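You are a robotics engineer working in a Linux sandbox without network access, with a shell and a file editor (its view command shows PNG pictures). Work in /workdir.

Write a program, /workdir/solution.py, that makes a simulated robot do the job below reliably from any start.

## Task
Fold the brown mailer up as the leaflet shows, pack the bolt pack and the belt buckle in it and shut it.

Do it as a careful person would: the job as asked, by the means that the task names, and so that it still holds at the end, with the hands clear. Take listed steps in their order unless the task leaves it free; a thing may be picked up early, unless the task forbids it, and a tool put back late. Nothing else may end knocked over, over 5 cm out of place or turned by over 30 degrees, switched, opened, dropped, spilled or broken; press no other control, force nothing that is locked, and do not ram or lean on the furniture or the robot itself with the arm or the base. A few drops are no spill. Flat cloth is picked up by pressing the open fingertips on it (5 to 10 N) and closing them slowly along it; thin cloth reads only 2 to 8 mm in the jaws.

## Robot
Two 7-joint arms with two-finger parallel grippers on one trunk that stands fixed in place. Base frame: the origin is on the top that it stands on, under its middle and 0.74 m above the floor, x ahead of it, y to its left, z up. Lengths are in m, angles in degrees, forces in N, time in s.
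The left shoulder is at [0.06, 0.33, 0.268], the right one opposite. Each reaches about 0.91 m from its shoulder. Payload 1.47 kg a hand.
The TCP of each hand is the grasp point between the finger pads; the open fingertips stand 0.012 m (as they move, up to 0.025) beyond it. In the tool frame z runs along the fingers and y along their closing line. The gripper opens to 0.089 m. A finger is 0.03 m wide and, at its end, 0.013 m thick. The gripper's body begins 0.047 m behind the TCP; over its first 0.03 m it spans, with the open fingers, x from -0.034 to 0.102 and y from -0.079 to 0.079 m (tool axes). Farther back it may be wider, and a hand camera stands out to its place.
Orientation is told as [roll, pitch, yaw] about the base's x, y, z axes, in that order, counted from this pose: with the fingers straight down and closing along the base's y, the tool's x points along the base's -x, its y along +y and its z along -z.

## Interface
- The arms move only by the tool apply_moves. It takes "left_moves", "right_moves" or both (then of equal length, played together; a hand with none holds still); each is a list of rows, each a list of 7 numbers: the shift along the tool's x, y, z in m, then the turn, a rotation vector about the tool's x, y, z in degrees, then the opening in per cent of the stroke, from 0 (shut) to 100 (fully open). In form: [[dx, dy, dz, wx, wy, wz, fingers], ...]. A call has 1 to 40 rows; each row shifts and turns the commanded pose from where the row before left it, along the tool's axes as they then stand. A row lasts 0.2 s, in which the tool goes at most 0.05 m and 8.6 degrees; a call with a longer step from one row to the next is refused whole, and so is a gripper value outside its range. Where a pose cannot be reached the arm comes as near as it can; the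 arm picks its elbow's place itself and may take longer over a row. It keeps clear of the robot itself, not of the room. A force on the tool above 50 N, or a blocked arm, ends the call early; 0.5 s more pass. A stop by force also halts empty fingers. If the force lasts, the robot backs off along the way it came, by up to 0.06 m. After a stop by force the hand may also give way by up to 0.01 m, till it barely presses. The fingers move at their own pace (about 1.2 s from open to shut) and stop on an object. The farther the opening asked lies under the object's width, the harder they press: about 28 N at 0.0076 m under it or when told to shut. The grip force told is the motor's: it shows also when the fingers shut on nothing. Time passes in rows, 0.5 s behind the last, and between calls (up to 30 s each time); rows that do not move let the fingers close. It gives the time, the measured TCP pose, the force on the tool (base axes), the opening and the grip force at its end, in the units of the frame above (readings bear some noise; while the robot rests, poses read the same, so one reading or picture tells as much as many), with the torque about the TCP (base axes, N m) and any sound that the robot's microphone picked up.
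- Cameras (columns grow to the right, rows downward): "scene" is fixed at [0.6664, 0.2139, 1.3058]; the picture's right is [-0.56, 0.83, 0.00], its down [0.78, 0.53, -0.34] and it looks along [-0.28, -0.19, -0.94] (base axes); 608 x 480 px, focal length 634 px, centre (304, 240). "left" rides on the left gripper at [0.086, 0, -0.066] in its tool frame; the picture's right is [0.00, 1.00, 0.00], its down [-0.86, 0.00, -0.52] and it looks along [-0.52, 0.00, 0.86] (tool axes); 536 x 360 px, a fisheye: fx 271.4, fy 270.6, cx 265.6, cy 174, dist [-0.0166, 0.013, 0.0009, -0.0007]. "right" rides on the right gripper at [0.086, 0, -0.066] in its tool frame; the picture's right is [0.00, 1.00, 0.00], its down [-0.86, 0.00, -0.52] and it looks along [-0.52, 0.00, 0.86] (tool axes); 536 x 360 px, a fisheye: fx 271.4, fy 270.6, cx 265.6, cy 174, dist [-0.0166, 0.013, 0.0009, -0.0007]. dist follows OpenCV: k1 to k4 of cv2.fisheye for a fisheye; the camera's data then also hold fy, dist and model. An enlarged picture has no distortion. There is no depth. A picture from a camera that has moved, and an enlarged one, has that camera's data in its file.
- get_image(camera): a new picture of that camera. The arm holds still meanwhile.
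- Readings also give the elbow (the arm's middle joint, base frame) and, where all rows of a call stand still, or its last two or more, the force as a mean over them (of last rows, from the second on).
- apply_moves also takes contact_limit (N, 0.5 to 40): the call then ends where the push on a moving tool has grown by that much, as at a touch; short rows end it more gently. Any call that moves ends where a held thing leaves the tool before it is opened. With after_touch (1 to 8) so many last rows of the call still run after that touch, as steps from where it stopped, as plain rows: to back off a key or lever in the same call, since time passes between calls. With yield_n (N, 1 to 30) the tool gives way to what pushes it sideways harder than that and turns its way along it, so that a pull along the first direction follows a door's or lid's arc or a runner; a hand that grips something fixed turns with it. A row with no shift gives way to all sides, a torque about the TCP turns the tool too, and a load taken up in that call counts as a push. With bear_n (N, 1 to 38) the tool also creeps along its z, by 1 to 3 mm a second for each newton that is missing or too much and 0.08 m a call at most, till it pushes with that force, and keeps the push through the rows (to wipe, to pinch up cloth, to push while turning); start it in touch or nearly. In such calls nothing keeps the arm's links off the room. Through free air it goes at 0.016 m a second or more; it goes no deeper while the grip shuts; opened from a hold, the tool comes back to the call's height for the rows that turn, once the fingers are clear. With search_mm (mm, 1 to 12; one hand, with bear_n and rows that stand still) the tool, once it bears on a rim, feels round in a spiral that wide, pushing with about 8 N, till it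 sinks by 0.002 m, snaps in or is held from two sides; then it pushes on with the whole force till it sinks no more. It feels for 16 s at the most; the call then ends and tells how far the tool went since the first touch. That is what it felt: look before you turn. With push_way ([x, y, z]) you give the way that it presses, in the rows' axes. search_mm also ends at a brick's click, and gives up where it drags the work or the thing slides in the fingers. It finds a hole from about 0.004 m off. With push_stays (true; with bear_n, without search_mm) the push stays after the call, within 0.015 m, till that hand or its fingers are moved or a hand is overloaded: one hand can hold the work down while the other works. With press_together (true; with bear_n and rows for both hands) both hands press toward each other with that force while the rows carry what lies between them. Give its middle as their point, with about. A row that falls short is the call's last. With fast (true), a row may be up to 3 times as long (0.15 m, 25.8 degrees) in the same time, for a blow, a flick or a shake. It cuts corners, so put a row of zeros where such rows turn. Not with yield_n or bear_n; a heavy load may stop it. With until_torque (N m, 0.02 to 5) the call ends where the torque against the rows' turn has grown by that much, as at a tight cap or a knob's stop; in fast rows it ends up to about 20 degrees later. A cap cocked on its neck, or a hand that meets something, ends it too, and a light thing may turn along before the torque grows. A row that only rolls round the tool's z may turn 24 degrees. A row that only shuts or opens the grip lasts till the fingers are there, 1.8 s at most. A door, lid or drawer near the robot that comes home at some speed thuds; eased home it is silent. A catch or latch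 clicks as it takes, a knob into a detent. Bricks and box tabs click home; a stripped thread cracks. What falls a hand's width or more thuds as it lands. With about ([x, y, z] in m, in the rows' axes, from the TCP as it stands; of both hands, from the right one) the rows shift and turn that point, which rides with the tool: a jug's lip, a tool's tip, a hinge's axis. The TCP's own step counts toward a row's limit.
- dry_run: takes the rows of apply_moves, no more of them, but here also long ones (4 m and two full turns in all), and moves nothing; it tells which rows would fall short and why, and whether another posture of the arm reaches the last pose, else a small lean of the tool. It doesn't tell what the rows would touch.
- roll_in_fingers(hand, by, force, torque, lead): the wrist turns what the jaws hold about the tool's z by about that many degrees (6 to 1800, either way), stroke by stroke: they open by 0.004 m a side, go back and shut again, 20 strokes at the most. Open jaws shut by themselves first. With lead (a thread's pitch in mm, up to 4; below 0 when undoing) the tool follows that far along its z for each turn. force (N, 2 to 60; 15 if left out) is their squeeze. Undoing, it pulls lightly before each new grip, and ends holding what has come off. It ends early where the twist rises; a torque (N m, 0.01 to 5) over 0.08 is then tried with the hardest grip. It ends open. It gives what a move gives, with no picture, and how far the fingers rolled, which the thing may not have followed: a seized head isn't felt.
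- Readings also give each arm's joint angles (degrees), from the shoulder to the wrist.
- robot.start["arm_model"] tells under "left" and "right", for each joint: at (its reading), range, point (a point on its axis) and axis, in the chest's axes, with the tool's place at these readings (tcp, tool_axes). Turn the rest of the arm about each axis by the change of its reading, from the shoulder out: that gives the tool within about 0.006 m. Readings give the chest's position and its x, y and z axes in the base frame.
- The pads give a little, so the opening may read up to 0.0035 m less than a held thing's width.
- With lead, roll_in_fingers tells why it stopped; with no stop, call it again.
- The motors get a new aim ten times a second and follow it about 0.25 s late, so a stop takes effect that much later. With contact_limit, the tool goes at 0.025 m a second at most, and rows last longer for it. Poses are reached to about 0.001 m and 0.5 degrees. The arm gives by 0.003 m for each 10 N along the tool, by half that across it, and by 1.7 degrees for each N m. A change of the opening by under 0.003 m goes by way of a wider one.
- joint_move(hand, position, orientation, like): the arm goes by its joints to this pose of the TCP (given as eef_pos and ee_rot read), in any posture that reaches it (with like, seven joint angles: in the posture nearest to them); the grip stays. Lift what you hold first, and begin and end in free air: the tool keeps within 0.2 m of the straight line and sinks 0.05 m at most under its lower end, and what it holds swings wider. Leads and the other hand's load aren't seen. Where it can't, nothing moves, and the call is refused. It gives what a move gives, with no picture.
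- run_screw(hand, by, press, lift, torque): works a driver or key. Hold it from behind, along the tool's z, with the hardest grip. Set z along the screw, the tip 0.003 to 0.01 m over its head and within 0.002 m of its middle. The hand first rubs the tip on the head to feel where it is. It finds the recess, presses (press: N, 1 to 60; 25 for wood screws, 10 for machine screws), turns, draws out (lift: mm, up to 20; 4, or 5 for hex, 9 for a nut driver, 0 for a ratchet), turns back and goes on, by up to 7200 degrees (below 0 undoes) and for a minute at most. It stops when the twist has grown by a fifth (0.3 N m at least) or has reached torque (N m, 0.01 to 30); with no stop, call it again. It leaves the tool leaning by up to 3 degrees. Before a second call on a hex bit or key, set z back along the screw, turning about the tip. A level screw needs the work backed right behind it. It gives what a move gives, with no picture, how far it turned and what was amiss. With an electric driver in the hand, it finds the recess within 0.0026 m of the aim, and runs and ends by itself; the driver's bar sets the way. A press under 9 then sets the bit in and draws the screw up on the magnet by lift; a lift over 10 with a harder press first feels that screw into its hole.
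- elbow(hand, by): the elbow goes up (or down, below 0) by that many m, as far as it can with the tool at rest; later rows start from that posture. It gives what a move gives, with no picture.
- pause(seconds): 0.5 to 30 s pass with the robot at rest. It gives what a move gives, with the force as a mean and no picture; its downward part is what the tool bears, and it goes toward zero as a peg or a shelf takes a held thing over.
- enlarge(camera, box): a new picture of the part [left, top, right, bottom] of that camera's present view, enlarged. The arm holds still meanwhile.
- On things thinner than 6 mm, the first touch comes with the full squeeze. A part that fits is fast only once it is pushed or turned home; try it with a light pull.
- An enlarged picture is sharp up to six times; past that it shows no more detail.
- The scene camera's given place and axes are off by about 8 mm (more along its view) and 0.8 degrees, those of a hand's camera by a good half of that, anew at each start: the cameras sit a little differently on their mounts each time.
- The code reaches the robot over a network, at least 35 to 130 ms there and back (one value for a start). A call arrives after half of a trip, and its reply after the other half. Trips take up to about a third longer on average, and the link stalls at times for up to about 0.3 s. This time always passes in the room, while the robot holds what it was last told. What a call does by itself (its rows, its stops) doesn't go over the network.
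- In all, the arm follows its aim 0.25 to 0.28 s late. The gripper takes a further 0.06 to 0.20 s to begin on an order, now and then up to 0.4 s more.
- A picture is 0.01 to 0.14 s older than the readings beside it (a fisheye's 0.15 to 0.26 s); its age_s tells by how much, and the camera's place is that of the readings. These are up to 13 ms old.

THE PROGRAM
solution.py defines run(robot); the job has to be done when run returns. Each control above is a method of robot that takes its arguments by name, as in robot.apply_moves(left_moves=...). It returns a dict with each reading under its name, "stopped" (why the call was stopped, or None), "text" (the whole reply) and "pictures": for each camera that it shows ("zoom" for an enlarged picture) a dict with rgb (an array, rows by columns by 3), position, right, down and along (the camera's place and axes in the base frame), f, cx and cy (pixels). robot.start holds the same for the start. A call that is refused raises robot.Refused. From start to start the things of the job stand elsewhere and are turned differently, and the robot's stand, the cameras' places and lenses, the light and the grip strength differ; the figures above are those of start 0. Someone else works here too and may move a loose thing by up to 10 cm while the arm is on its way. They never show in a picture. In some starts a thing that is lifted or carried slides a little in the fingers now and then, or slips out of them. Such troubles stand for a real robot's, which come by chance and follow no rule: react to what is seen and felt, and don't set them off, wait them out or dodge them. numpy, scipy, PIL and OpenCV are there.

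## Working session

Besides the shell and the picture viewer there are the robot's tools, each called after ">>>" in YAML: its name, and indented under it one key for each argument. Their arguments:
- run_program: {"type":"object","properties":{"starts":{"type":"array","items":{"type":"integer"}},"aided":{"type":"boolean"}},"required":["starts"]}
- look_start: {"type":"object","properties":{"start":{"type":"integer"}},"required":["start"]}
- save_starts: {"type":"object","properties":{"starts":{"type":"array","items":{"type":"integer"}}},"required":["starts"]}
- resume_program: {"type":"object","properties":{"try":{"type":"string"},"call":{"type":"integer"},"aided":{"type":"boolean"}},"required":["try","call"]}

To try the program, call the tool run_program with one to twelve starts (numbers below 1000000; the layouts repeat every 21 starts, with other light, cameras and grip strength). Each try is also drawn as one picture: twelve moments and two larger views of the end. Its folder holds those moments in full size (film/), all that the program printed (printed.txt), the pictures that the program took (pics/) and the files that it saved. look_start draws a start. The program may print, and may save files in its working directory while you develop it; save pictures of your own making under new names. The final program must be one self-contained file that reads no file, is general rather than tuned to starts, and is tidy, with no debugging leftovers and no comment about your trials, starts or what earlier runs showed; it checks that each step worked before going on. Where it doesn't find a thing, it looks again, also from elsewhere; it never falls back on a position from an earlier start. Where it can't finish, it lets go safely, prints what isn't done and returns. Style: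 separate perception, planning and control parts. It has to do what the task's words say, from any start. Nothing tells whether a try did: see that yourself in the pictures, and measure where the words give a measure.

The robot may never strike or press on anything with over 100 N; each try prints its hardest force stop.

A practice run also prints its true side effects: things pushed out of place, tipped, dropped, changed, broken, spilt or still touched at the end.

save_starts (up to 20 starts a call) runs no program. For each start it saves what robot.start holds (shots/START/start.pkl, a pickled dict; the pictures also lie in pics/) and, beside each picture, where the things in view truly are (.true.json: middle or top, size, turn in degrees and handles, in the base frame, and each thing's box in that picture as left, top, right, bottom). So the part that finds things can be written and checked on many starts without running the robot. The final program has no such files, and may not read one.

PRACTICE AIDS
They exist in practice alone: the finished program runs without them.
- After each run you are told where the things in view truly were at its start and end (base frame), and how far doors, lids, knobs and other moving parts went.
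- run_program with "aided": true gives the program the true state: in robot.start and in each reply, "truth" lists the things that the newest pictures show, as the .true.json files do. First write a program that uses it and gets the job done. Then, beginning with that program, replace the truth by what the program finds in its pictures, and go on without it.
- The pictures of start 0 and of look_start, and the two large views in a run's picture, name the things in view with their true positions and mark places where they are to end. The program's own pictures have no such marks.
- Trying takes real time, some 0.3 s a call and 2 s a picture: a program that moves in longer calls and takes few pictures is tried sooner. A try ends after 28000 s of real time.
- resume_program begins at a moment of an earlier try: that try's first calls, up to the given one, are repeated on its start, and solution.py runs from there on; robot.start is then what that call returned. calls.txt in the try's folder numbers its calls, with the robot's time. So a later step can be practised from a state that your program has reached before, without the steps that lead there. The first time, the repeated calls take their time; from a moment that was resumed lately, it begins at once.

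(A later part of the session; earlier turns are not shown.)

>>> run_program:
  starts: [169,170,171,172,173,174,175,176,177,178,179,180]

```text
start 169: the program ran to its end; ended at 1084 s after 480 calls; force stops 0; side effects: none; picture: runs/080_start169/film.png
truly, at the start (base frame, m): brown mailer middle [0.176, -0.11, 0.002], turned 68.0 degrees; bolt pack middle [0.2, -0.4, 0.009], turned -128.0 degrees; brown mailer inside top [0.172, -0.108, 0.003], turned 68.0 degrees; belt buckle middle [0.044, 0.187, 0.011], turned 123.0 degrees; brown mailer right front ear middle [0.299, -0.035, 0.002], turned to -0.0 degrees (shut 90.0, open 0.0); push rivet middle [0.01, -0.677, 0.017], turned -90.0 degrees; heater key middle [0.085, -0.685, 0.014], turned 78.0 degrees; push rivet middle [0.01, -0.633, 0.017], turned -90.0 degrees; switch slider middle [0.155, -0.685, 0.017], turned 90.0 degrees; fan key middle [0.085, -0.627, 0.014], turned 74.0 degrees; rivet block middle [0.01, -0.655, 0.009], turned 90.0 degrees; brown mailer right inner wall middle [0.248, 0.071, 0.002], turned to 0.0 degrees (shut 90.0, open 0.0); switch slider middle [0.155, -0.627, 0.017], turned 96.0 degrees; brown mailer right wall top middle [0.235, 0.039, 0.002], turned to 0.0 degrees (shut 90.0, open 0.0); brown mailer right outer wall middle [0.222, 0.006, 0.002], turned to -0.0 degrees (shut 90.0, open 0.0); brown mailer front wall middle [0.258, -0.142, 0.002], turned to 0.0 degrees (shut 90.0, open 0.0)
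truly, at the end (base frame, m): brown mailer middle [0.246, -0.07, 0.002], turned -62.0 degrees; bolt pack middle [0.269, -0.089, 0.012], turned -153.0 degrees; brown mailer inside top [0.249, -0.069, 0.003], turned -62.0 degrees; belt buckle middle [0.237, -0.041, 0.014], turned -150.0 degrees; brown mailer right wall top middle [0.288, -0.15, 0.065], turned to 88.2 degrees (shut 90.0, open 0.0); brown mailer right outer wall middle [0.29, -0.153, 0.033], turned to 89.5 degrees (shut 90.0, open 0.0); brown mailer right lid wing middle [0.287, -0.138, 0.042], turned to 96.9 degrees (shut 90.0, open 0.0); brown mailer right inner wall middle [0.286, -0.147, 0.034], turned to 91.1 degrees (shut 90.0, open 0.0); brown mailer lid middle [0.25, -0.068, 0.065], turned to 92.1 degrees (shut 90.0, open 0.0); brown mailer back wall middle [0.297, -0.043, 0.033], turned to 87.1 degrees (shut 90.0, open 0.0); brown mailer tuck flap middle [0.2, -0.095, 0.038], turned to 86.9 degrees (shut 90.0, open 0.0); brown mailer front wall middle [0.195, -0.097, 0.033], turned to 87.8 degrees (shut 90.0, open 0.0); brown mailer left back ear middle [0.233, 0.025, 0.033], turned to 89.5 degrees (shut 90.0, open 0.0); brown mailer left wall top middle [0.203, 0.009, 0.064], turned to 91.7 degrees (shut 90.0, open 0.0); brown mailer left lid wing middle [0.212, 0.002, 0.042], turned to 95.6 degrees (shut 90.0, open 0.0); brown mailer left outer wall middle [0.202, 0.012, 0.033], turned to 89.5 degrees (shut 90.0, open 0.0)
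truly, parts that move: brown mailer right front ear turns from 90 (shut) to 0 (open) degrees: -0 at the start, -0 to 154.5 on the way, 89.5 at the end; brown mailer right inner wall turns from 90 (shut) to 0 (open) degrees: 0 at the start, 0 to 109.9 on the way, 91.1 at the end; brown mailer right wall top turns from 90 (shut) to 0 (open) degrees: 0 at the start, 0 to 96.3 on the way, 88.2 at the end; brown mailer right outer wall turns from 90 (shut) to 0 (open) degrees: -0 at the start, -0 to 90.5 on the way, 89.5 at the end; brown mailer front wall turns from 90 (shut) to 0 (open) degrees: 0 at the start, -0.1 to 130.3 on the way, 87.8 at the end; brown mailer left front ear turns from 90 (shut) to 0 (open) degrees: -0 at the start, -0 to 151.2 on the way, 89.5 at the end; brown mailer left outer wall turns from 90 (shut) to 0 (open) degrees: -0 at the start, -0.1 to 90.4 on the way, 89.5 at the end; brown mailer left wall top turns from 90 (shut) to 0 (open) degrees: 0 at the start, 0 to 98 on the way, 91.7 at the end
The mailer is folded, packed and shut.

start 170: the program ran to its end; ended at 409 s after 214 calls; force stops 0; side effects: none; picture: runs/080_start170/film.png
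truly, at the start (base frame, m): brown mailer middle [0.24, -0.045, 0.002], turned 83.0 degrees; bolt pack middle [0.247, -0.382, 0.009], turned 75.0 degrees; brown mailer inside top [0.236, -0.045, 0.003], turned 83.0 degrees; belt buckle middle [0.2, 0.281, 0.011], turned 80.0 degrees; brown mailer right front ear middle [0.34, 0.058, 0.002], turned to -0.0 degrees (shut 90.0, open 0.0); brown mailer right inner wall middle [0.264, 0.148, 0.002], turned to 0.0 degrees (shut 90.0, open 0.0); brown mailer right wall top middle [0.26, 0.114, 0.002], turned to 0.0 degrees (shut 90.0, open 0.0); brown mailer right outer wall middle [0.255, 0.079, 0.002], turned to -0.0 degrees (shut 90.0, open 0.0); brown mailer left front ear middle [0.311, -0.17, 0.002], turned to -0.0 degrees (shut 90.0, open 0.0); brown mailer front wall middle [0.327, -0.056, 0.002], turned to 0.0 degrees (shut 90.0, open 0.0); brown mailer left wall top middle [0.219, -0.204, 0.002], turned to 0.0 degrees (shut 90.0, open 0.0); brown mailer left inner wall middle [0.215, -0.238, 0.002], turned to 0.0 degrees (shut 90.0, open 0.0); brown mailer left outer wall middle [0.224, -0.169, 0.002], turned to -0.0 degrees (shut 90.0, open 0.0); brown mailer right back ear middle [0.168, 0.08, 0.002], turned to 0.0 degrees (shut 90.0, open 0.0); brown mailer left back ear middle [0.139, -0.148, 0.002], turned to 0.0 degrees (shut 90.0, open 0.0); brown mailer back wall middle [0.152, -0.034, 0.002], turned to -0.0 degrees (shut 90.0, open 0.0)
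truly, at the end (base frame, m): brown mailer middle [0.304, -0.066, 0.002], turned -61.0 degrees; bolt pack middle [0.247, -0.382, 0.009], turned 75.0 degrees; brown mailer inside top [0.307, -0.064, 0.003], turned -61.0 degrees; belt buckle middle [0.2, 0.281, 0.011], turned 80.0 degrees; brown mailer right lid wing middle [0.434, -0.115, 0.115], turned to 1.4 degrees (shut 90.0, open 0.0); brown mailer right front ear middle [0.306, -0.166, 0.039], turned to 90.0 degrees (shut 90.0, open 0.0); brown mailer right back ear middle [0.384, -0.126, 0.038], turned to 85.8 degrees (shut 90.0, open 0.0); brown mailer right wall top middle [0.38, -0.206, 0.002], turned to -0.0 degrees (shut 90.0, open 0.0); brown mailer tuck flap middle [0.404, -0.011, 0.194], turned to -0.0 degrees (shut 90.0, open 0.0); brown mailer right inner wall middle [0.396, -0.236, 0.002], turned to -0.0 degrees (shut 90.0, open 0.0); brown mailer right outer wall middle [0.363, -0.175, 0.002], turned to 0.2 degrees (shut 90.0, open 0.0); brown mailer lid middle [0.384, -0.022, 0.114], turned to 1.9 degrees (shut 90.0, open 0.0); brown mailer front wall middle [0.243, -0.099, 0.03], turned to 65.8 degrees (shut 90.0, open 0.0); brown mailer back wall middle [0.362, -0.034, 0.032], turned to 71.9 degrees (shut 90.0, open 0.0); brown mailer left lid wing middle [0.334, 0.071, 0.114], turned to 0.1 degrees (shut 90.0, open 0.0); brown mailer left front ear middle [0.188, 0.003, 0.029], turned to 0.0 degrees (shut 90.0, open 0.0)
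truly, parts that move: brown mailer right front ear turns from 90 (shut) to 0 (open) degrees: -0 at the start, -0 to 151.4 on the way, 90 at the end; brown mailer right inner wall turns from 90 (shut) to 0 (open) degrees: 0 at the start, 0 to 0 on the way, -0 at the end; brown mailer right wall top turns from 90 (shut) to 0 (open) degrees: 0 at the start, 0 to 0 on the way, -0 at the end; brown mailer right outer wall turns from 90 (shut) to 0 (open) degrees: -0 at the start, -0 to 2 on the way, 0.2 at the end; brown mailer left front ear turns from 90 (shut) to 0 (open) degrees: -0 at the start, -0 to 0.1 on the way, 0 at the end; brown mailer front wall turns from 90 (shut) to 0 (open) degrees: 0 at the start, 0 to 130 on the way, 65.8 at the end; brown mailer left wall top turns from 90 (shut) to 0 (open) degrees: 0 at the start, 0 to 0.3 on the way, 0.2 at the end; brown mailer left inner wall turns from 90 (shut) to 0 (open) degrees: 0 at the start, 0 to 0 on the way, -0 at the end
Trouble in setting the back wall upright: the back panel stands at 74 degrees
Trouble in setting the back wall upright: the back panel stands at 75 degrees
Trouble in setting the back wall upright: the back panel stands at 75 degrees
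Trouble in setting the back wall upright: the back panel stands at 75 degrees
Trouble in setting the back wall upright: the back panel stands at 75 degrees
Not done: setting the back wall upright, locking the first side wall, laying the lid back, turning the mailer round, folding the second ears, locking the second side wall, folding the tuck flap, folding the first wing, turning the mailer back, packing the bolt pack, packing the belt buckle, folding the second wing, shutting the lid.

start 171: the program ran to its end; ended at 1065 s after 483 calls; force stops 0; side effects: none; picture: runs/080_start171/film.png
truly, at the start (base frame, m): brown mailer middle [0.167, -0.101, 0.002], turned 119.0 degrees; bolt pack middle [0.244, -0.44, 0.009], turned -138.0 degrees; brown mailer inside top [0.163, -0.103, 0.003], turned 119.0 degrees; belt buckle middle [0.114, 0.23, 0.011], turned 22.0 degrees; push rivet middle [0.01, -0.677, 0.017], turned -90.0 degrees; heater key middle [0.085, -0.685, 0.014], turned 78.0 degrees; push rivet middle [0.01, -0.633, 0.017], turned -90.0 degrees; switch slider middle [0.155, -0.685, 0.017], turned 90.0 degrees; fan key middle [0.085, -0.627, 0.014], turned 74.0 degrees; rivet block middle [0.01, -0.655, 0.009], turned 90.0 degrees; switch slider middle [0.155, -0.627, 0.017], turned 96.0 degrees; memory key middle [0.23, -0.685, 0.014], turned 90.0 degrees; relay middle [0.085, -0.57, 0.008], turned 90.0 degrees; circuit board middle [0.0, -0.9, 0.021], turned 90.0 degrees; switch slider middle [0.155, -0.569, 0.017], turned 102.0 degrees; memory key middle [0.23, -0.627, 0.014], turned 86.0 degrees
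truly, at the end (base frame, m): brown mailer middle [0.25, -0.066, 0.002], turned -64.0 degrees; bolt pack middle [0.273, -0.087, 0.012], turned 23.0 degrees; brown mailer inside top [0.254, -0.064, 0.003], turned -64.0 degrees; belt buckle middle [0.243, -0.036, 0.014], turned -152.0 degrees; brown mailer right wall top middle [0.289, -0.147, 0.065], turned to 86.8 degrees (shut 90.0, open 0.0); brown mailer right outer wall middle [0.291, -0.15, 0.033], turned to 89.5 degrees (shut 90.0, open 0.0); brown mailer right lid wing middle [0.289, -0.135, 0.042], turned to 97.0 degrees (shut 90.0, open 0.0); brown mailer right inner wall middle [0.288, -0.144, 0.034], turned to 92.6 degrees (shut 90.0, open 0.0); brown mailer right front ear middle [0.259, -0.162, 0.033], turned to 89.5 degrees (shut 90.0, open 0.0); brown mailer lid middle [0.255, -0.064, 0.065], turned to 92.4 degrees (shut 90.0, open 0.0); brown mailer back wall middle [0.303, -0.041, 0.033], turned to 86.9 degrees (shut 90.0, open 0.0); brown mailer tuck flap middle [0.204, -0.088, 0.038], turned to 86.3 degrees (shut 90.0, open 0.0); brown mailer front wall middle [0.198, -0.091, 0.033], turned to 86.5 degrees (shut 90.0, open 0.0); brown mailer left back ear middle [0.241, 0.03, 0.033], turned to 89.5 degrees (shut 90.0, open 0.0); brown mailer left wall top middle [0.211, 0.016, 0.064], turned to 91.6 degrees (shut 90.0, open 0.0); brown mailer left lid wing middle [0.22, 0.008, 0.042], turned to 94.5 degrees (shut 90.0, open 0.0)
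truly, parts that move: brown mailer left front ear turns from 90 (shut) to 0 (open) degrees: -0 at the start, -0 to 152.4 on the way, 89.5 at the end; brown mailer front wall turns from 90 (shut) to 0 (open) degrees: 0 at the start, 0 to 130 on the way, 86.5 at the end; brown mailer left inner wall turns from 90 (shut) to 0 (open) degrees: 0 at the start, 0 to 109.6 on the way, 87.8 at the end; brown mailer left wall top turns from 90 (shut) to 0 (open) degrees: 0 at the start, 0 to 98.3 on the way, 91.6 at the end; brown mailer left outer wall turns from 90 (shut) to 0 (open) degrees: -0 at the start, -0.7 to 90.5 on the way, 89.5 at the end; brown mailer right front ear turns from 90 (shut) to 0 (open) degrees: -0 at the start, -0 to 152 on the way, 89.5 at the end; brown mailer left back ear turns from 90 (shut) to 0 (open) degrees: 0 at the start, -14.2 to 147.4 on the way, 89.5 at the end; brown mailer back wall turns from 90 (shut) to 0 (open) degrees: -0 at the start, -0.1 to 148.9 on the way, 86.9 at the end
The mailer is folded, packed and shut.

start 172: the program ran to its end; ended at 939 s after 438 calls; force stops 0; side effects: none; picture: runs/080_start172/film.png
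truly, at the start (base frame, m): brown mailer middle [0.247, -0.045, 0.002], turned 122.0 degrees; bolt pack middle [0.15, -0.432, 0.009], turned 105.0 degrees; brown mailer inside top [0.243, -0.047, 0.003], turned 122.0 degrees; belt buckle middle [0.287, 0.335, 0.011], turned -45.0 degrees; switch slider middle [0.205, -0.635, 0.017], turned 90.0 degrees; heater key middle [0.135, -0.635, 0.014], turned 78.0 degrees; memory key middle [0.28, -0.635, 0.014], turned 90.0 degrees; push rivet middle [0.06, -0.627, 0.017], turned -90.0 degrees; switch slider middle [0.205, -0.577, 0.017], turned 96.0 degrees; fan key middle [0.135, -0.577, 0.014], turned 74.0 degrees; memory key middle [0.28, -0.577, 0.014], turned 86.0 degrees; push rivet middle [0.06, -0.583, 0.017], turned -90.0 degrees; rivet block middle [0.06, -0.605, 0.009], turned 90.0 degrees; circuit board middle [0.05, -0.85, 0.021], turned 90.0 degrees; switch slider middle [0.205, -0.519, 0.017], turned 102.0 degrees; relay middle [0.135, -0.52, 0.008], turned 90.0 degrees
truly, at the end (base frame, m): brown mailer middle [0.276, -0.069, 0.002], turned -62.0 degrees; brown mailer inside top [0.28, -0.067, 0.003], turned -62.0 degrees; belt buckle middle [0.268, -0.04, 0.014], turned -151.0 degrees; brown mailer right wall top middle [0.318, -0.148, 0.065], turned to 90.7 degrees (shut 90.0, open 0.0); brown mailer right outer wall middle [0.32, -0.151, 0.033], turned to 89.5 degrees (shut 90.0, open 0.0); brown mailer right lid wing middle [0.319, -0.136, 0.042], turned to 96.7 degrees (shut 90.0, open 0.0); brown mailer right inner wall middle [0.316, -0.145, 0.033], turned to 88.6 degrees (shut 90.0, open 0.0); brown mailer lid middle [0.282, -0.065, 0.065], turned to 94.2 degrees (shut 90.0, open 0.0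); brown mailer back wall middle [0.328, -0.041, 0.033], turned to 85.1 degrees (shut 90.0, open 0.0); brown mailer tuck flap middle [0.231, -0.092, 0.038], turned to 84.4 degrees (shut 90.0, open 0.0); brown mailer front wall middle [0.225, -0.096, 0.033], turned to 87.0 degrees (shut 90.0, open 0.0); brown mailer left back ear middle [0.264, 0.027, 0.034], turned to 89.5 degrees (shut 90.0, open 0.0); memory key middle [0.28, -0.519, 0.014], turned 82.0 degrees; brown mailer left wall top middle [0.234, 0.011, 0.065], turned to 91.0 degrees (shut 90.0, open 0.0); brown mailer left lid wing middle [0.244, 0.006, 0.042], turned to 93.9 degrees (shut 90.0, open 0.0); brown mailer left outer wall middle [0.232, 0.014, 0.033], turned to 89.5 degrees (shut 90.0, open 0.0)
truly, parts that move: brown mailer left wall top turns from 90 (shut) to 0 (open) degrees: 0 at the start, 0 to 98.4 on the way, 91 at the end; brown mailer left inner wall turns from 90 (shut) to 0 (open) degrees: 0 at the start, 0 to 109.5 on the way, 88.4 at the end; brown mailer left outer wall turns from 90 (shut) to 0 (open) degrees: -0 at the start, -0.8 to 90.4 on the way, 89.5 at the end; brown mailer left front ear turns from 90 (shut) to 0 (open) degrees: -0 at the start, -0 to 152.4 on the way, 89.5 at the end; brown mailer left back ear turns from 90 (shut) to 0 (open) degrees: 0 at the start, -12.8 to 147.6 on the way, 89.5 at the end; brown mailer front wall turns from 90 (shut) to 0 (open) degrees: 0 at the start, 0 to 130.1 on the way, 87 at the end; brown mailer left lid wing turns from 90 (shut) to 0 (open) degrees: 0 at the start, -2.9 to 160.4 on the way, 93.9 at the end; brown mailer back wall turns from 90 (shut) to 0 (open) degrees: -0 at the start, -0.1 to 148 on the way, 85.1 at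 the end
The mailer is folded, packed and shut.

start 173: the program ran to its end; ended at 920 s after 425 calls; force stops 0; side effects: none; picture: runs/080_start173/film.png
truly, at the start (base frame, m): brown mailer middle [0.247, -0.052, 0.002], turned 83.0 degrees; bolt pack middle [0.245, -0.397, 0.009], turned 102.0 degrees; brown mailer inside top [0.243, -0.051, 0.003], turned 83.0 degrees; belt buckle middle [0.228, 0.222, 0.011], turned -164.0 degrees; brown mailer right front ear middle [0.347, 0.052, 0.002], turned to -0.0 degrees (shut 90.0, open 0.0); brown mailer front wall middle [0.334, -0.062, 0.002], turned to 0.0 degrees (shut 90.0, open 0.0); brown mailer right outer wall middle [0.262, 0.072, 0.002], turned to -0.0 degrees (shut 90.0, open 0.0); brown mailer right wall top middle [0.266, 0.107, 0.002], turned to 0.0 degrees (shut 90.0, open 0.0); brown mailer left front ear middle [0.319, -0.176, 0.002], turned to -0.0 degrees (shut 90.0, open 0.0); brown mailer right inner wall middle [0.27, 0.141, 0.002], turned to 0.0 degrees (shut 90.0, open 0.0); brown mailer left inner wall middle [0.224, -0.245, 0.002], turned to 0.0 degrees (shut 90.0, open 0.0); brown mailer left wall top middle [0.228, -0.211, 0.002], turned to 0.0 degrees (shut 90.0, open 0.0); brown mailer left outer wall middle [0.232, -0.176, 0.002], turned to -0.0 degrees (shut 90.0, open 0.0); memory key middle [0.28, -0.569, 0.014], turned 82.0 degrees; brown mailer right back ear middle [0.175, 0.073, 0.002], turned to 0.0 degrees (shut 90.0, open 0.0); brown mailer back wall middle [0.16, -0.041, 0.002], turned to -0.0 degrees (shut 90.0, open 0.0)
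truly, at the end (base frame, m): brown mailer middle [0.286, -0.066, 0.002], turned -62.0 degrees; bolt pack middle [0.308, -0.086, 0.012], turned -154.0 degrees; belt buckle middle [0.276, -0.035, 0.014], turned -151.0 degrees; brown mailer right wall top middle [0.327, -0.146, 0.065], turned to 88.8 degrees (shut 90.0, open 0.0); brown mailer right back ear middle [0.357, -0.131, 0.033], turned to 89.5 degrees (shut 90.0, open 0.0); brown mailer right outer wall middle [0.329, -0.149, 0.033], turned to 89.5 degrees (shut 90.0, open 0.0); brown mailer right lid wing middle [0.326, -0.134, 0.041], turned to 97.1 degrees (shut 90.0, open 0.0); brown mailer right inner wall middle [0.326, -0.143, 0.034], turned to 90.6 degrees (shut 90.0, open 0.0); brown mailer lid middle [0.29, -0.064, 0.065], turned to 93.0 degrees (shut 90.0, open 0.0); brown mailer back wall middle [0.337, -0.039, 0.033], turned to 86.8 degrees (shut 90.0, open 0.0); brown mailer tuck flap middle [0.24, -0.09, 0.037], turned to 85.8 degrees (shut 90.0, open 0.0); brown mailer front wall middle [0.234, -0.093, 0.033], turned to 86.7 degrees (shut 90.0, open 0.0); brown mailer left back ear middle [0.273, 0.029, 0.033], turned to 89.5 degrees (shut 90.0, open 0.0); brown mailer left wall top middle [0.244, 0.014, 0.064], turned to 92.0 degrees (shut 90.0, open 0.0); brown mailer left lid wing middle [0.253, 0.007, 0.041], turned to 94.4 degrees (shut 90.0, open 0.0); brown mailer left outer wall middle [0.242, 0.017, 0.033], turned to 89.5 degrees (shut 90.0, open 0.0)
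truly, parts that move: brown mailer right front ear turns from 90 (shut) to 0 (open) degrees: -0 at the start, -0 to 153.3 on the way, 89.5 at the end; brown mailer front wall turns from 90 (shut) to 0 (open) degrees: 0 at the start, -0.2 to 130.1 on the way, 86.7 at the end; brown mailer right outer wall turns from 90 (shut) to 0 (open) degrees: -0 at the start, -0 to 90.6 on the way, 89.5 at the end; brown mailer right wall top turns from 90 (shut) to 0 (open) degrees: 0 at the start, 0 to 94.4 on the way, 88.8 at the end; brown mailer left front ear turns from 90 (shut) to 0 (open) degrees: -0 at the start, -0 to 152.1 on the way, 89.5 at the end; brown mailer right inner wall turns from 90 (shut) to 0 (open) degrees: 0 at the start, 0 to 110 on the way, 90.6 at the end; brown mailer left inner wall turns from 90 (shut) to 0 (open) degrees: 0 at the start, -0.1 to 110.1 on the way, 87.4 at the end; brown mailer left wall top turns from 90 (shut) to 0 (open) degrees: 0 at the start, 0 to 96.7 on the way, 92 at the end
The mailer is folded, packed and shut.

start 174: the program ran to its end; ended at 1081 s after 496 calls; force stops 0; side effects: none; picture: runs/080_start174/film.png
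truly, at the start (base frame, m): brown mailer middle [0.163, -0.116, 0.002], turned 119.0 degrees; bolt pack middle [0.2, -0.388, 0.009], turned 145.0 degrees; brown mailer inside top [0.16, -0.118, 0.003], turned 119.0 degrees; belt buckle middle [0.121, 0.217, 0.011], turned -165.0 degrees; push rivet middle [0.01, -0.677, 0.017], turned -90.0 degrees; heater key middle [0.085, -0.685, 0.014], turned 78.0 degrees; push rivet middle [0.01, -0.633, 0.017], turned -90.0 degrees; switch slider middle [0.155, -0.685, 0.017], turned 90.0 degrees; fan key middle [0.085, -0.627, 0.014], turned 74.0 degrees; rivet block middle [0.01, -0.655, 0.009], turned 90.0 degrees; switch slider middle [0.155, -0.627, 0.017], turned 96.0 degrees; memory key middle [0.23, -0.685, 0.014], turned 90.0 degrees; relay middle [0.085, -0.57, 0.008], turned 90.0 degrees; circuit board middle [0.0, -0.9, 0.021], turned 90.0 degrees; switch slider middle [0.155, -0.569, 0.017], turned 102.0 degrees; memory key middle [0.23, -0.627, 0.014], turned 86.0 degrees
truly, at the end (base frame, m): brown mailer middle [0.25, -0.069, 0.002], turned -65.0 degrees; bolt pack middle [0.274, -0.087, 0.012], turned -155.0 degrees; brown mailer inside top [0.253, -0.067, 0.003], turned -65.0 degrees; belt buckle middle [0.243, -0.039, 0.014], turned -152.0 degrees; brown mailer right wall top middle [0.288, -0.15, 0.065], turned to 90.0 degrees (shut 90.0, open 0.0); brown mailer right back ear middle [0.318, -0.136, 0.033], turned to 89.5 degrees (shut 90.0, open 0.0); brown mailer right outer wall middle [0.29, -0.153, 0.033], turned to 89.5 degrees (shut 90.0, open 0.0); brown mailer right lid wing middle [0.287, -0.139, 0.042], turned to 96.6 degrees (shut 90.0, open 0.0); brown mailer right inner wall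 middle [0.287, -0.147, 0.034], turned to 89.4 degrees (shut 90.0, open 0.0); brown mailer right front ear middle [0.258, -0.164, 0.033], turned to 89.5 degrees (shut 90.0, open 0.0); brown mailer lid middle [0.254, -0.067, 0.065], turned to 92.5 degrees (shut 90.0, open 0.0); brown mailer back wall middle [0.302, -0.044, 0.033], turned to 87.0 degrees (shut 90.0, open 0.0); brown mailer tuck flap middle [0.203, -0.091, 0.037], turned to 86.4 degrees (shut 90.0, open 0.0); brown mailer front wall middle [0.197, -0.094, 0.033], turned to 87.1 degrees (shut 90.0, open 0.0); brown mailer left back ear middle [0.241, 0.027, 0.033], turned to 89.5 degrees (shut 90.0, open 0.0); brown mailer left wall top middle [0.211, 0.013, 0.064], turned to 92.5 degrees (shut 90.0, open 0.0)
truly, parts that move: brown mailer left wall top turns from 90 (shut) to 0 (open) degrees: 0 at the start, 0 to 98.5 on the way, 92.5 at the end; brown mailer left inner wall turns from 90 (shut) to 0 (open) degrees: 0 at the start, 0 to 109.5 on the way, 86.8 at the end; brown mailer left outer wall turns from 90 (shut) to 0 (open) degrees: -0 at the start, -0 to 90.5 on the way, 89.5 at the end; brown mailer left front ear turns from 90 (shut) to 0 (open) degrees: -0 at the start, -0 to 154.5 on the way, 89.5 at the end; brown mailer left back ear turns from 90 (shut) to 0 (open) degrees: 0 at the start, -13.5 to 147 on the way, 89.5 at the end; brown mailer front wall turns from 90 (shut) to 0 (open) degrees: 0 at the start, -0.3 to 130.7 on the way, 87.1 at the end; brown mailer back wall turns from 90 (shut) to 0 (open) degrees: -0 at the start, -0.1 to 148.6 on the way, 87 at the end; brown mailer left lid wing turns from 90 (shut) to 0 (open) degrees: 0 at the start, -2.8 to 158.6 on the way,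 94.5 at the end
The mailer is folded, packed and shut.

start 175: the program ran to its end; ended at 961 s after 454 calls; force stops 0; side effects: none; picture: runs/080_start175/film.png
truly, at the start (base frame, m): brown mailer middle [0.201, -0.053, 0.002], turned 63.0 degrees; bolt pack middle [0.26, -0.307, 0.009], turned -1.0 degrees; brown mailer inside top [0.197, -0.051, 0.003], turned 63.0 degrees; belt buckle middle [0.184, 0.317, 0.011], turned -91.0 degrees; brown mailer right front ear middle [0.331, 0.01, 0.002], turned to -0.0 degrees (shut 90.0, open 0.0); brown mailer front wall middle [0.279, -0.093, 0.002], turned to 0.0 degrees (shut 90.0, open 0.0); brown mailer right inner wall middle [0.29, 0.12, 0.002], turned to 0.0 degrees (shut 90.0, open 0.0); brown mailer left front ear middle [0.225, -0.195, 0.002], turned to -0.0 degrees (shut 90.0, open 0.0); brown mailer right wall top middle [0.274, 0.09, 0.002], turned to 0.0 degrees (shut 90.0, open 0.0); brown mailer right outer wall middle [0.258, 0.059, 0.002], turned to -0.0 degrees (shut 90.0, open 0.0); brown mailer left outer wall middle [0.144, -0.164, 0.002], turned to -0.0 degrees (shut 90.0, open 0.0); brown mailer left wall top middle [0.128, -0.195, 0.002], turned to 0.0 degrees (shut 90.0, open 0.0); brown mailer right back ear middle [0.176, 0.089, 0.002], turned to 0.0 degrees (shut 90.0, open 0.0); brown mailer left inner wall middle [0.112, -0.225, 0.002], turned to 0.0 degrees (shut 90.0, open 0.0); memory key middle [0.28, -0.519, 0.014], turned 82.0 degrees; brown mailer back wall middle [0.122, -0.012, 0.002], turned to -0.0 degrees (shut 90.0, open 0.0)
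truly, at the end (base frame, m): brown mailer middle [0.279, -0.067, 0.002], turned -64.0 degrees; bolt pack middle [0.301, -0.086, 0.012], turned 22.0 degrees; brown mailer inside top [0.283, -0.065, 0.003], turned -64.0 degrees; belt buckle middle [0.27, -0.035, 0.014], turned -152.0 degrees; brown mailer right wall top middle [0.318, -0.148, 0.065], turned to 83.1 degrees (shut 90.0, open 0.0); brown mailer right back ear middle [0.348, -0.134, 0.033], turned to 89.5 degrees (shut 90.0, open 0.0); brown mailer right outer wall middle [0.319, -0.151, 0.033], turned to 89.6 degrees (shut 90.0, open 0.0); brown mailer right lid wing middle [0.317, -0.136, 0.042], turned to 97.9 degrees (shut 90.0, open 0.0); brown mailer right inner wall middle [0.316, -0.145, 0.034], turned to 96.2 degrees (shut 90.0, open 0.0); brown mailer right front ear middle [0.288, -0.162, 0.033], turned to 89.5 degrees (shut 90.0, open 0.0); brown mailer lid middle [0.284, -0.064, 0.065], turned to 93.1 degrees (shut 90.0, open 0.0); brown mailer back wall middle [0.332, -0.041, 0.033], turned to 86.4 degrees (shut 90.0, open 0.0); brown mailer tuck flap middle [0.232, -0.089, 0.037], turned to 85.7 degrees (shut 90.0, open 0.0); brown mailer front wall middle [0.226, -0.092, 0.033], turned to 86.8 degrees (shut 90.0, open 0.0); brown mailer left back ear middle [0.27, 0.029, 0.033], turned to 89.5 degrees (shut 90.0, open 0.0); memory key middle [0.28, -0.519, 0.014], turned 82.0 degrees
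truly, parts that move: brown mailer right front ear turns from 90 (shut) to 0 (open) degrees: -0 at the start, -0 to 152.8 on the way, 89.5 at the end; brown mailer front wall turns from 90 (shut) to 0 (open) degrees: 0 at the start, 0 to 129.4 on the way, 86.8 at the end; brown mailer right inner wall turns from 90 (shut) to 0 (open) degrees: 0 at the start, 0 to 110 on the way, 96.2 at the end; brown mailer left front ear turns from 90 (shut) to 0 (open) degrees: -0 at the start, -0 to 151 on the way, 89.5 at the end; brown mailer right wall top turns from 90 (shut) to 0 (open) degrees: 0 at the start, 0 to 92.1 on the way, 83.1 at the end; brown mailer right outer wall turns from 90 (shut) to 0 (open) degrees: -0 at the start, -0 to 90.5 on the way, 89.6 at the end; brown mailer left outer wall turns from 90 (shut) to 0 (open) degrees: -0 at the start, -0.4 to 90.4 on the way, 89.5 at the end; brown mailer left wall top turns from 90 (shut) to 0 (open) degrees: 0 at the start, 0 to 98 on the way, 91.8 at the end
The mailer is folded, packed and shut.

start 176: the program ran to its end; ended at 1040 s after 466 calls; force stops 0; side effects: none; picture: runs/080_start176/film.png
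truly, at the start (base frame, m): brown mailer middle [0.197, -0.045, 0.002], turned 60.0 degrees; bolt pack middle [0.203, -0.331, 0.009], turned -33.0 degrees; brown mailer inside top [0.194, -0.043, 0.003], turned 60.0 degrees; belt buckle middle [0.197, 0.354, 0.011], turned -173.0 degrees; brown mailer right inner wall middle [0.293, 0.124, 0.002], turned to 0.0 degrees (shut 90.0, open 0.0); brown mailer front wall middle [0.274, -0.088, 0.002], turned to 0.0 degrees (shut 90.0, open 0.0); brown mailer right front ear middle [0.33, 0.012, 0.002], turned to -0.0 degrees (shut 90.0, open 0.0); brown mailer right wall top middle [0.276, 0.094, 0.002], turned to 0.0 degrees (shut 90.0, open 0.0); brown mailer left front ear middle [0.216, -0.187, 0.002], turned to -0.0 degrees (shut 90.0, open 0.0); brown mailer right outer wall middle [0.259, 0.064, 0.002], turned to -0.0 degrees (shut 90.0, open 0.0); brown mailer right back ear middle [0.179, 0.098, 0.002], turned to -0.0 degrees (shut 90.0, open 0.0); brown mailer left outer wall middle [0.136, -0.153, 0.002], turned to -0.0 degrees (shut 90.0, open 0.0); brown mailer left wall top middle [0.118, -0.184, 0.002], turned to 0.0 degrees (shut 90.0, open 0.0); brown mailer left inner wall middle [0.101, -0.213, 0.002], turned to 0.0 degrees (shut 90.0, open 0.0); memory key middle [0.28, -0.519, 0.014], turned 82.0 degrees; brown mailer right lid wing middle [0.098, 0.133, 0.002], turned to 0.0 degrees (shut 90.0, open 0.0)
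truly, at the end (base frame, m): brown mailer middle [0.278, -0.068, 0.002], turned -62.0 degrees; bolt pack middle [0.3, -0.088, 0.012], turned -156.0 degrees; brown mailer inside top [0.281, -0.066, 0.003], turned -62.0 degrees; belt buckle middle [0.269, -0.039, 0.014], turned -150.0 degrees; brown mailer right wall top middle [0.32, -0.148, 0.064], turned to 91.9 degrees (shut 90.0, open 0.0); brown mailer right outer wall middle [0.321, -0.151, 0.033], turned to 89.5 degrees (shut 90.0, open 0.0); brown mailer right lid wing middle [0.318, -0.136, 0.042], turned to 97.3 degrees (shut 90.0, open 0.0); brown mailer right inner wall middle [0.318, -0.145, 0.033], turned to 87.5 degrees (shut 90.0, open 0.0); brown mailer lid middle [0.282, -0.066, 0.065], turned to 92.3 degrees (shut 90.0, open 0.0); brown mailer back wall middle [0.329, -0.041, 0.033], turned to 86.9 degrees (shut 90.0, open 0.0); brown mailer tuck flap middle [0.232, -0.092, 0.038], turned to 86.5 degrees (shut 90.0, open 0.0); brown mailer front wall middle [0.227, -0.095, 0.033], turned to 87.3 degrees (shut 90.0, open 0.0); brown mailer left back ear middle [0.265, 0.027, 0.033], turned to 89.5 degrees (shut 90.0, open 0.0); memory key middle [0.28, -0.519, 0.014], turned 82.0 degrees; brown mailer left wall top middle [0.236, 0.012, 0.064], turned to 91.5 degrees (shut 90.0, open 0.0); brown mailer left lid wing middle [0.244, 0.005, 0.042], turned to 94.4 degrees (shut 90.0, open 0.0)
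truly, parts that move: brown mailer right inner wall turns from 90 (shut) to 0 (open) degrees: 0 at the start, 0 to 109.6 on the way, 87.5 at the end; brown mailer front wall turns from 90 (shut) to 0 (open) degrees: 0 at the start, 0 to 130.6 on the way, 87.3 at the end; brown mailer right front ear turns from 90 (shut) to 0 (open) degrees: -0 at the start, -0 to 151.1 on the way, 89.5 at the end; brown mailer right wall top turns from 90 (shut) to 0 (open) degrees: 0 at the start, 0 to 99.7 on the way, 91.9 at the end; brown mailer left front ear turns from 90 (shut) to 0 (open) degrees: -0 at the start, -0 to 152.8 on the way, 89.5 at the end; brown mailer right outer wall turns from 90 (shut) to 0 (open) degrees: -0 at the start, -0 to 90.4 on the way, 89.5 at the end; brown mailer right back ear turns from 90 (shut) to 0 (open) degrees: -0 at the start, -29.3 to 150.5 on the way, 89.5 at the end; brown mailer left outer wall turns from 90 (shut) to 0 (open) degrees: -0 at the start, -1 to 90.4 on the way, 89.5 at the end
Trouble in packing the bolt pack: the right arm did not get through: stopped in row 9 (right hand): the held thing left the tool; the commanded pose is now the measured one
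The mailer is folded, packed and shut.

start 177: the program ran to its end; ended at 1144 s after 529 calls; force stops 0; side effects: none; picture: runs/080_start177/film.png
truly, at the start (base frame, m): brown mailer middle [0.216, 0.113, 0.002], turned 118.0 degrees; bolt pack middle [0.195, -0.317, 0.009], turned 159.0 degrees; brown mailer inside top [0.212, 0.111, 0.003], turned 118.0 degrees; belt buckle middle [0.274, 0.394, 0.011], turned 89.0 degrees; safety goggles middle [-0.04, 0.75, 0.328], turned 90.0 degrees; brown mailer left front ear middle [0.346, 0.051, 0.002], turned to -0.0 degrees (shut 90.0, open 0.0); brown mailer left inner wall middle [0.306, -0.059, 0.002], turned to 0.0 degrees (shut 90.0, open 0.0); brown mailer left wall top middle [0.29, -0.029, 0.002], turned to 0.0 degrees (shut 90.0, open 0.0); brown mailer left outer wall middle [0.274, 0.002, 0.002], turned to -0.0 degrees (shut 90.0, open 0.0); brown mailer front wall middle [0.294, 0.153, 0.002], turned to 0.0 degrees (shut 90.0, open 0.0); brown mailer left back ear middle [0.192, -0.029, 0.002], turned to 0.0 degrees (shut 90.0, open 0.0); brown mailer back wall middle [0.138, 0.072, 0.002], turned to -0.0 degrees (shut 90.0, open 0.0); brown mailer right front ear middle [0.24, 0.255, 0.002], turned to -0.0 degrees (shut 90.0, open 0.0)
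truly, at the end (base frame, m): brown mailer middle [0.279, -0.069, 0.002], turned -63.0 degrees; bolt pack middle [0.3, -0.09, 0.012], turned -154.0 degrees; belt buckle middle [0.271, -0.04, 0.014], turned -152.0 degrees; memory key middle [0.28, -0.419, 0.014], turned 82.0 degrees; brown mailer right wall top middle [0.32, -0.149, 0.064], turned to 92.4 degrees (shut 90.0, open 0.0); memory key middle [0.28, -0.477, 0.014], turned 86.0 degrees; brown mailer right outer wall middle [0.322, -0.152, 0.033], turned to 89.5 degrees (shut 90.0, open 0.0); brown mailer right inner wall middle [0.319, -0.146, 0.033], turned to 87.0 degrees (shut 90.0, open 0.0); brown mailer right lid wing middle [0.317, -0.136, 0.043], turned to 102.2 degrees (shut 90.0, open 0.0); memory key middle [0.28, -0.535, 0.014], turned 90.0 degrees; switch slider middle [0.205, -0.419, 0.017], turned 102.0 degrees; switch slider middle [0.205, -0.477, 0.017], turned 96.0 degrees; brown mailer left back ear middle [0.266, 0.026, 0.033], turned to 89.5 degrees (shut 90.0, open 0.0); brown mailer lid middle [0.282, -0.067, 0.066], turned to 91.2 degrees (shut 90.0, open 0.0); brown mailer left wall top middle [0.237, 0.011, 0.064], turned to 92.5 degrees (shut 90.0, open 0.0); switch slider middle [0.205, -0.535, 0.017], turned 90.0 degrees
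truly, parts that move: brown mailer left front ear turns from 90 (shut) to 0 (open) degrees: -0 at the start, -0 to 149.8 on the way, 89.5 at the end; brown mailer left inner wall turns from 90 (shut) to 0 (open) degrees: 0 at the start, 0 to 109.9 on the way, 86.9 at the end; brown mailer left wall top turns from 90 (shut) to 0 (open) degrees: 0 at the start, -0.1 to 98 on the way, 92.5 at the end; brown mailer left outer wall turns from 90 (shut) to 0 (open) degrees: -0 at the start, -0.3 to 90.4 on the way, 89.5 at the end; brown mailer front wall turns from 90 (shut) to 0 (open) degrees: 0 at the start, 0 to 129.7 on the way, 87.7 at the end; brown mailer left back ear turns from 90 (shut) to 0 (open) degrees: 0 at the start, -13 to 146.9 on the way, 89.5 at the end; brown mailer back wall turns from 90 (shut) to 0 (open) degrees: -0 at the start, -0.2 to 148.2 on the way, 87.7 at the end; brown mailer right front ear turns from 90 (shut) to 0 (open) degrees: -0 at the start, -0 to 153 on the way, 89.5 at the end
Trouble in packing the bolt pack: the left arm did not get through: stopped in row 8 (left hand): the held thing left the tool; the commanded pose is now the measured one
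Trouble in packing the bolt pack: the left arm did not get through: stopped in row 8 (left hand): the held thing left the tool; the commanded pose is now the measured one
The mailer is folded, packed and shut.

start 178: the program ran to its end; ended at 1078 s after 479 calls; force stops 0; side effects: none; picture: runs/080_start178/film.png
truly, at the start (base frame, m): brown mailer middle [0.235, -0.067, 0.002], turned 105.0 degrees; bolt pack middle [0.194, -0.363, 0.009], turned 16.0 degrees; brown mailer inside top [0.231, -0.068, 0.003], turned 105.0 degrees; belt buckle middle [0.225, 0.334, 0.011], turned -168.0 degrees; brown mailer right front ear middle [0.288, 0.067, 0.002], turned to -0.0 degrees (shut 90.0, open 0.0); brown mailer front wall middle [0.319, -0.044, 0.002], turned to 0.0 degrees (shut 90.0, open 0.0); brown mailer right outer wall middle [0.202, 0.054, 0.002], turned to -0.0 degrees (shut 90.0, open 0.0); brown mailer right wall top middle [0.193, 0.088, 0.002], turned to 0.0 degrees (shut 90.0, open 0.0); brown mailer right inner wall middle [0.184, 0.121, 0.002], turned to 0.0 degrees (shut 90.0, open 0.0); brown mailer left front ear middle [0.348, -0.155, 0.002], turned to -0.0 degrees (shut 90.0, open 0.0); brown mailer left inner wall middle [0.286, -0.254, 0.002], turned to 0.0 degrees (shut 90.0, open 0.0); brown mailer left wall top middle [0.277, -0.221, 0.002], turned to 0.0 degrees (shut 90.0, open 0.0); brown mailer right back ear middle [0.121, 0.022, 0.002], turned to 0.0 degrees (shut 90.0, open 0.0); brown mailer left outer wall middle [0.267, -0.187, 0.002], turned to -0.0 degrees (shut 90.0, open 0.0); brown mailer back wall middle [0.15, -0.09, 0.002], turned to -0.0 degrees (shut 90.0, open 0.0); memory key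 middle [0.28, -0.569, 0.014], turned 82.0 degrees
truly, at the end (base frame, m): brown mailer middle [0.284, -0.064, 0.002], turned -65.0 degrees; bolt pack middle [0.306, -0.085, 0.012], turned -155.0 degrees; brown mailer inside top [0.288, -0.062, 0.003], turned -65.0 degrees; belt buckle middle [0.278, -0.034, 0.014], turned -151.0 degrees; brown mailer right wall top middle [0.323, -0.145, 0.065], turned to 89.8 degrees (shut 90.0, open 0.0); brown mailer right outer wall middle [0.324, -0.148, 0.033], turned to 89.5 degrees (shut 90.0, open 0.0); brown mailer right lid wing middle [0.321, -0.134, 0.041], turned to 97.5 degrees (shut 90.0, open 0.0); brown mailer right inner wall middle [0.321, -0.142, 0.034], turned to 89.5 degrees (shut 90.0, open 0.0); brown mailer lid middle [0.287, -0.062, 0.064], turned to 91.9 degrees (shut 90.0, open 0.0); brown mailer back wall middle [0.336, -0.039, 0.033], turned to 88.2 degrees (shut 90.0, open 0.0); brown mailer tuck flap middle [0.237, -0.086, 0.036], turned to 87.1 degrees (shut 90.0, open 0.0); brown mailer front wall middle [0.232, -0.088, 0.033], turned to 86.9 degrees (shut 90.0, open 0.0); brown mailer left back ear middle [0.275, 0.032, 0.032], turned to 89.5 degrees (shut 90.0, open 0.0); brown mailer left wall top middle [0.246, 0.018, 0.064], turned to 91.3 degrees (shut 90.0, open 0.0); brown mailer left lid wing middle [0.253, 0.011, 0.041], turned to 93.7 degrees (shut 90.0, open 0.0); brown mailer left outer wall middle [0.245, 0.021, 0.033], turned to 89.5 degrees (shut 90.0, open 0.0)
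truly, parts that move: brown mailer right front ear turns from 90 (shut) to 0 (open) degrees: -0 at the start, -0 to 152.9 on the way, 89.5 at the end; brown mailer front wall turns from 90 (shut) to 0 (open) degrees: 0 at the start, 0 to 130.1 on the way, 86.9 at the end; brown mailer right outer wall turns from 90 (shut) to 0 (open) degrees: -0 at the start, -0 to 90.5 on the way, 89.5 at the end; brown mailer right wall top turns from 90 (shut) to 0 (open) degrees: 0 at the start, 0 to 98.4 on the way, 89.8 at the end; brown mailer right inner wall turns from 90 (shut) to 0 (open) degrees: 0 at the start, 0 to 110 on the way, 89.5 at the end; brown mailer left front ear turns from 90 (shut) to 0 (open) degrees: -0 at the start, -0 to 152.5 on the way, 89.5 at the end; brown mailer left inner wall turns from 90 (shut) to 0 (open) degrees: 0 at the start, 0 to 109.1 on the way, 88.1 at the end; brown mailer left wall top turns from 90 (shut) to 0 (open) degrees: 0 at the start, 0 to 98.2 on the way, 91.3 at the end
The mailer is folded, packed and shut.

start 179: the program ran to its end; ended at 967 s after 452 calls; force stops 0; side effects: none; picture: runs/080_start179/film.png
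truly, at the start (base frame, m): brown mailer middle [0.238, 0.043, 0.002], turned 63.0 degrees; bolt pack middle [0.139, -0.243, 0.009], turned 129.0 degrees; brown mailer inside top [0.234, 0.045, 0.003], turned 63.0 degrees; belt buckle middle [0.179, 0.375, 0.011], turned -35.0 degrees; brown mailer right inner wall middle [0.326, 0.216, 0.002], turned to 0.0 degrees (shut 90.0, open 0.0); brown mailer front wall middle [0.316, 0.003, 0.002], turned to 0.0 degrees (shut 90.0, open 0.0); brown mailer right wall top middle [0.311, 0.185, 0.002], turned to 0.0 degrees (shut 90.0, open 0.0); brown mailer left front ear middle [0.262, -0.099, 0.002], turned to -0.0 degrees (shut 90.0, open 0.0); brown mailer right outer wall middle [0.295, 0.154, 0.002], turned to -0.0 degrees (shut 90.0, open 0.0); brown mailer right front ear middle [0.367, 0.106, 0.002], turned to -0.0 degrees (shut 90.0, open 0.0); brown mailer right back ear middle [0.213, 0.185, 0.002], turned to 0.0 degrees (shut 90.0, open 0.0); brown mailer left outer wall middle [0.181, -0.068, 0.002], turned to -0.0 degrees (shut 90.0, open 0.0); brown mailer left wall top middle [0.165, -0.099, 0.002], turned to 0.0 degrees (shut 90.0, open 0.0); brown mailer left inner wall middle [0.149, -0.13, 0.002], turned to 0.0 degrees (shut 90.0, open 0.0); brown mailer right lid wing middle [0.13, 0.217, 0.002], turned to 0.0 degrees (shut 90.0, open 0.0); brown mailer back wall middle [0.159, 0.083, 0.002], turned to -0.0 degrees (shut 90.0, open 0.0)
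truly, at the end (base frame, m): brown mailer middle [0.281, -0.068, 0.002], turned -62.0 degrees; bolt pack middle [0.302, -0.087, 0.012], turned -153.0 degrees; belt buckle middle [0.273, -0.038, 0.014], turned -151.0 degrees; memory key middle [0.28, -0.419, 0.014], turned 82.0 degrees; brown mailer right wall top middle [0.324, -0.148, 0.065], turned to 86.4 degrees (shut 90.0, open 0.0); memory key middle [0.28, -0.477, 0.014], turned 86.0 degrees; brown mailer right outer wall middle [0.325, -0.151, 0.033], turned to 89.5 degrees (shut 90.0, open 0.0); brown mailer right inner wall middle [0.322, -0.144, 0.034], turned to 92.9 degrees (shut 90.0, open 0.0); brown mailer right lid wing middle [0.322, -0.135, 0.042], turned to 98.6 degrees (shut 90.0, open 0.0); memory key middle [0.28, -0.535, 0.014], turned 90.0 degrees; switch slider middle [0.205, -0.419, 0.017], turned 102.0 degrees; switch slider middle [0.205, -0.477, 0.017], turned 96.0 degrees; brown mailer left back ear middle [0.268, 0.027, 0.033], turned to 89.5 degrees (shut 90.0, open 0.0); brown mailer lid middle [0.286, -0.066, 0.065], turned to 92.7 degrees (shut 90.0, open 0.0); brown mailer left wall top middle [0.239, 0.011, 0.064], turned to 91.9 degrees (shut 90.0, open 0.0); switch slider middle [0.205, -0.535, 0.017], turned 90.0 degrees
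truly, parts that move: brown mailer right inner wall turns from 90 (shut) to 0 (open) degrees: 0 at the start, 0 to 109.7 on the way, 92.9 at the end; brown mailer front wall turns from 90 (shut) to 0 (open) degrees: 0 at the start, -0.1 to 129.7 on the way, 87.1 at the end; brown mailer right wall top turns from 90 (shut) to 0 (open) degrees: 0 at the start, 0 to 92.5 on the way, 86.4 at the end; brown mailer left front ear turns from 90 (shut) to 0 (open) degrees: -0 at the start, -0 to 151 on the way, 89.5 at the end; brown mailer right outer wall turns from 90 (shut) to 0 (open) degrees: -0 at the start, -0 to 90.6 on the way, 89.5 at the end; brown mailer right front ear turns from 90 (shut) to 0 (open) degrees: -0 at the start, -0 to 151.9 on the way, 89.5 at the end; brown mailer right back ear turns from 90 (shut) to 0 (open) degrees: 0 at the start, -21.2 to 149.5 on the way, 89.5 at the end; brown mailer left outer wall turns from 90 (shut) to 0 (open) degrees: -0 at the start, -0.8 to 90.4 on the way, 89.5 at the end
The mailer is folded, packed and shut.

start 180: the program ran to its end; ended at 1047 s after 503 calls; force stops 0; side effects: none; picture: runs/080_start180/film.png
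truly, at the start (base frame, m): brown mailer middle [0.198, 0.073, 0.002], turned 95.0 degrees; bolt pack middle [0.123, -0.202, 0.009], turned 47.0 degrees; brown mailer inside top [0.194, 0.072, 0.003], turned 95.0 degrees; belt buckle middle [0.222, 0.397, 0.011], turned 142.0 degrees; safety goggles middle [-0.04, 0.75, 0.328], turned 90.0 degrees; ear defenders middle [-0.04, 1.05, 0.332], turned 90.0 degrees; brown mailer left front ear middle [0.294, -0.035, 0.002], turned to -0.0 degrees (shut 90.0, open 0.0); brown mailer front wall middle [0.286, 0.08, 0.002], turned to 0.0 degrees (shut 90.0, open 0.0); brown mailer left outer wall middle [0.209, -0.052, 0.002], turned to -0.0 degrees (shut 90.0, open 0.0); brown mailer left wall top middle [0.212, -0.087, 0.002], turned to 0.0 degrees (shut 90.0, open 0.0); brown mailer left inner wall middle [0.214, -0.121, 0.002], turned to 0.0 degrees (shut 90.0, open 0.0); brown mailer right front ear middle [0.275, 0.194, 0.002], turned to -0.0 degrees (shut 90.0, open 0.0)
truly, at the end (base frame, m): brown mailer middle [0.283, -0.068, 0.002], turned -62.0 degrees; bolt pack middle [0.303, -0.088, 0.012], turned -155.0 degrees; belt buckle middle [0.275, -0.04, 0.014], turned -150.0 degrees; memory key middle [0.28, -0.419, 0.014], turned 82.0 degrees; brown mailer right wall top middle [0.324, -0.149, 0.065], turned to 87.9 degrees (shut 90.0, open 0.0); memory key middle [0.28, -0.477, 0.014], turned 86.0 degrees; brown mailer right outer wall middle [0.326, -0.151, 0.033], turned to 89.5 degrees (shut 90.0, open 0.0); brown mailer right back ear middle [0.354, -0.133, 0.033], turned to 89.5 degrees (shut 90.0, open 0.0); brown mailer right lid wing middle [0.324, -0.136, 0.042], turned to 97.1 degrees (shut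 90.0, open 0.0); brown mailer right inner wall middle [0.323, -0.145, 0.034], turned to 91.4 degrees (shut 90.0, open 0.0); memory key middle [0.28, -0.535, 0.014], turned 90.0 degrees; switch slider middle [0.205, -0.419, 0.017], turned 102.0 degrees; switch slider middle [0.205, -0.477, 0.017], turned 96.0 degrees; brown mailer left back ear middle [0.271, 0.027, 0.033], turned to 89.5 degrees (shut 90.0, open 0.0); brown mailer lid middle [0.288, -0.066, 0.065], turned to 93.9 degrees (shut 90.0, open 0.0); brown mailer left wall top middle [0.241, 0.012, 0.064], turned to 92.1 degrees (shut 90.0, open 0.0)
truly, parts that move: brown mailer left front ear turns from 90 (shut) to 0 (open) degrees: -0 at the start, -0 to 151.7 on the way, 89.5 at the end; brown mailer front wall turns from 90 (shut) to 0 (open) degrees: 0 at the start, 0 to 129.2 on the way, 87.1 at the end; brown mailer left outer wall turns from 90 (shut) to 0 (open) degrees: -0 at the start, -0.1 to 90.4 on the way, 89.5 at the end; brown mailer left wall top turns from 90 (shut) to 0 (open) degrees: 0 at the start, 0 to 98.2 on the way, 92.1 at the end; brown mailer left inner wall turns from 90 (shut) to 0 (open) degrees: 0 at the start, 0 to 109.9 on the way, 87.3 at the end; brown mailer right front ear turns from 90 (shut) to 0 (open) degrees: -0 at the start, -0 to 152.7 on the way, 89.5 at the end; brown mailer left back ear turns from 90 (shut) to 0 (open) degrees: 0 at the start, -10.6 to 147.8 on the way, 89.5 at the end; brown mailer back wall turns from 90 (shut) to 0 (open) degrees: -0 at the start, -0 to 146.6 on the way, 85.9 at the end
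The mailer is folded, packed and shut.
```

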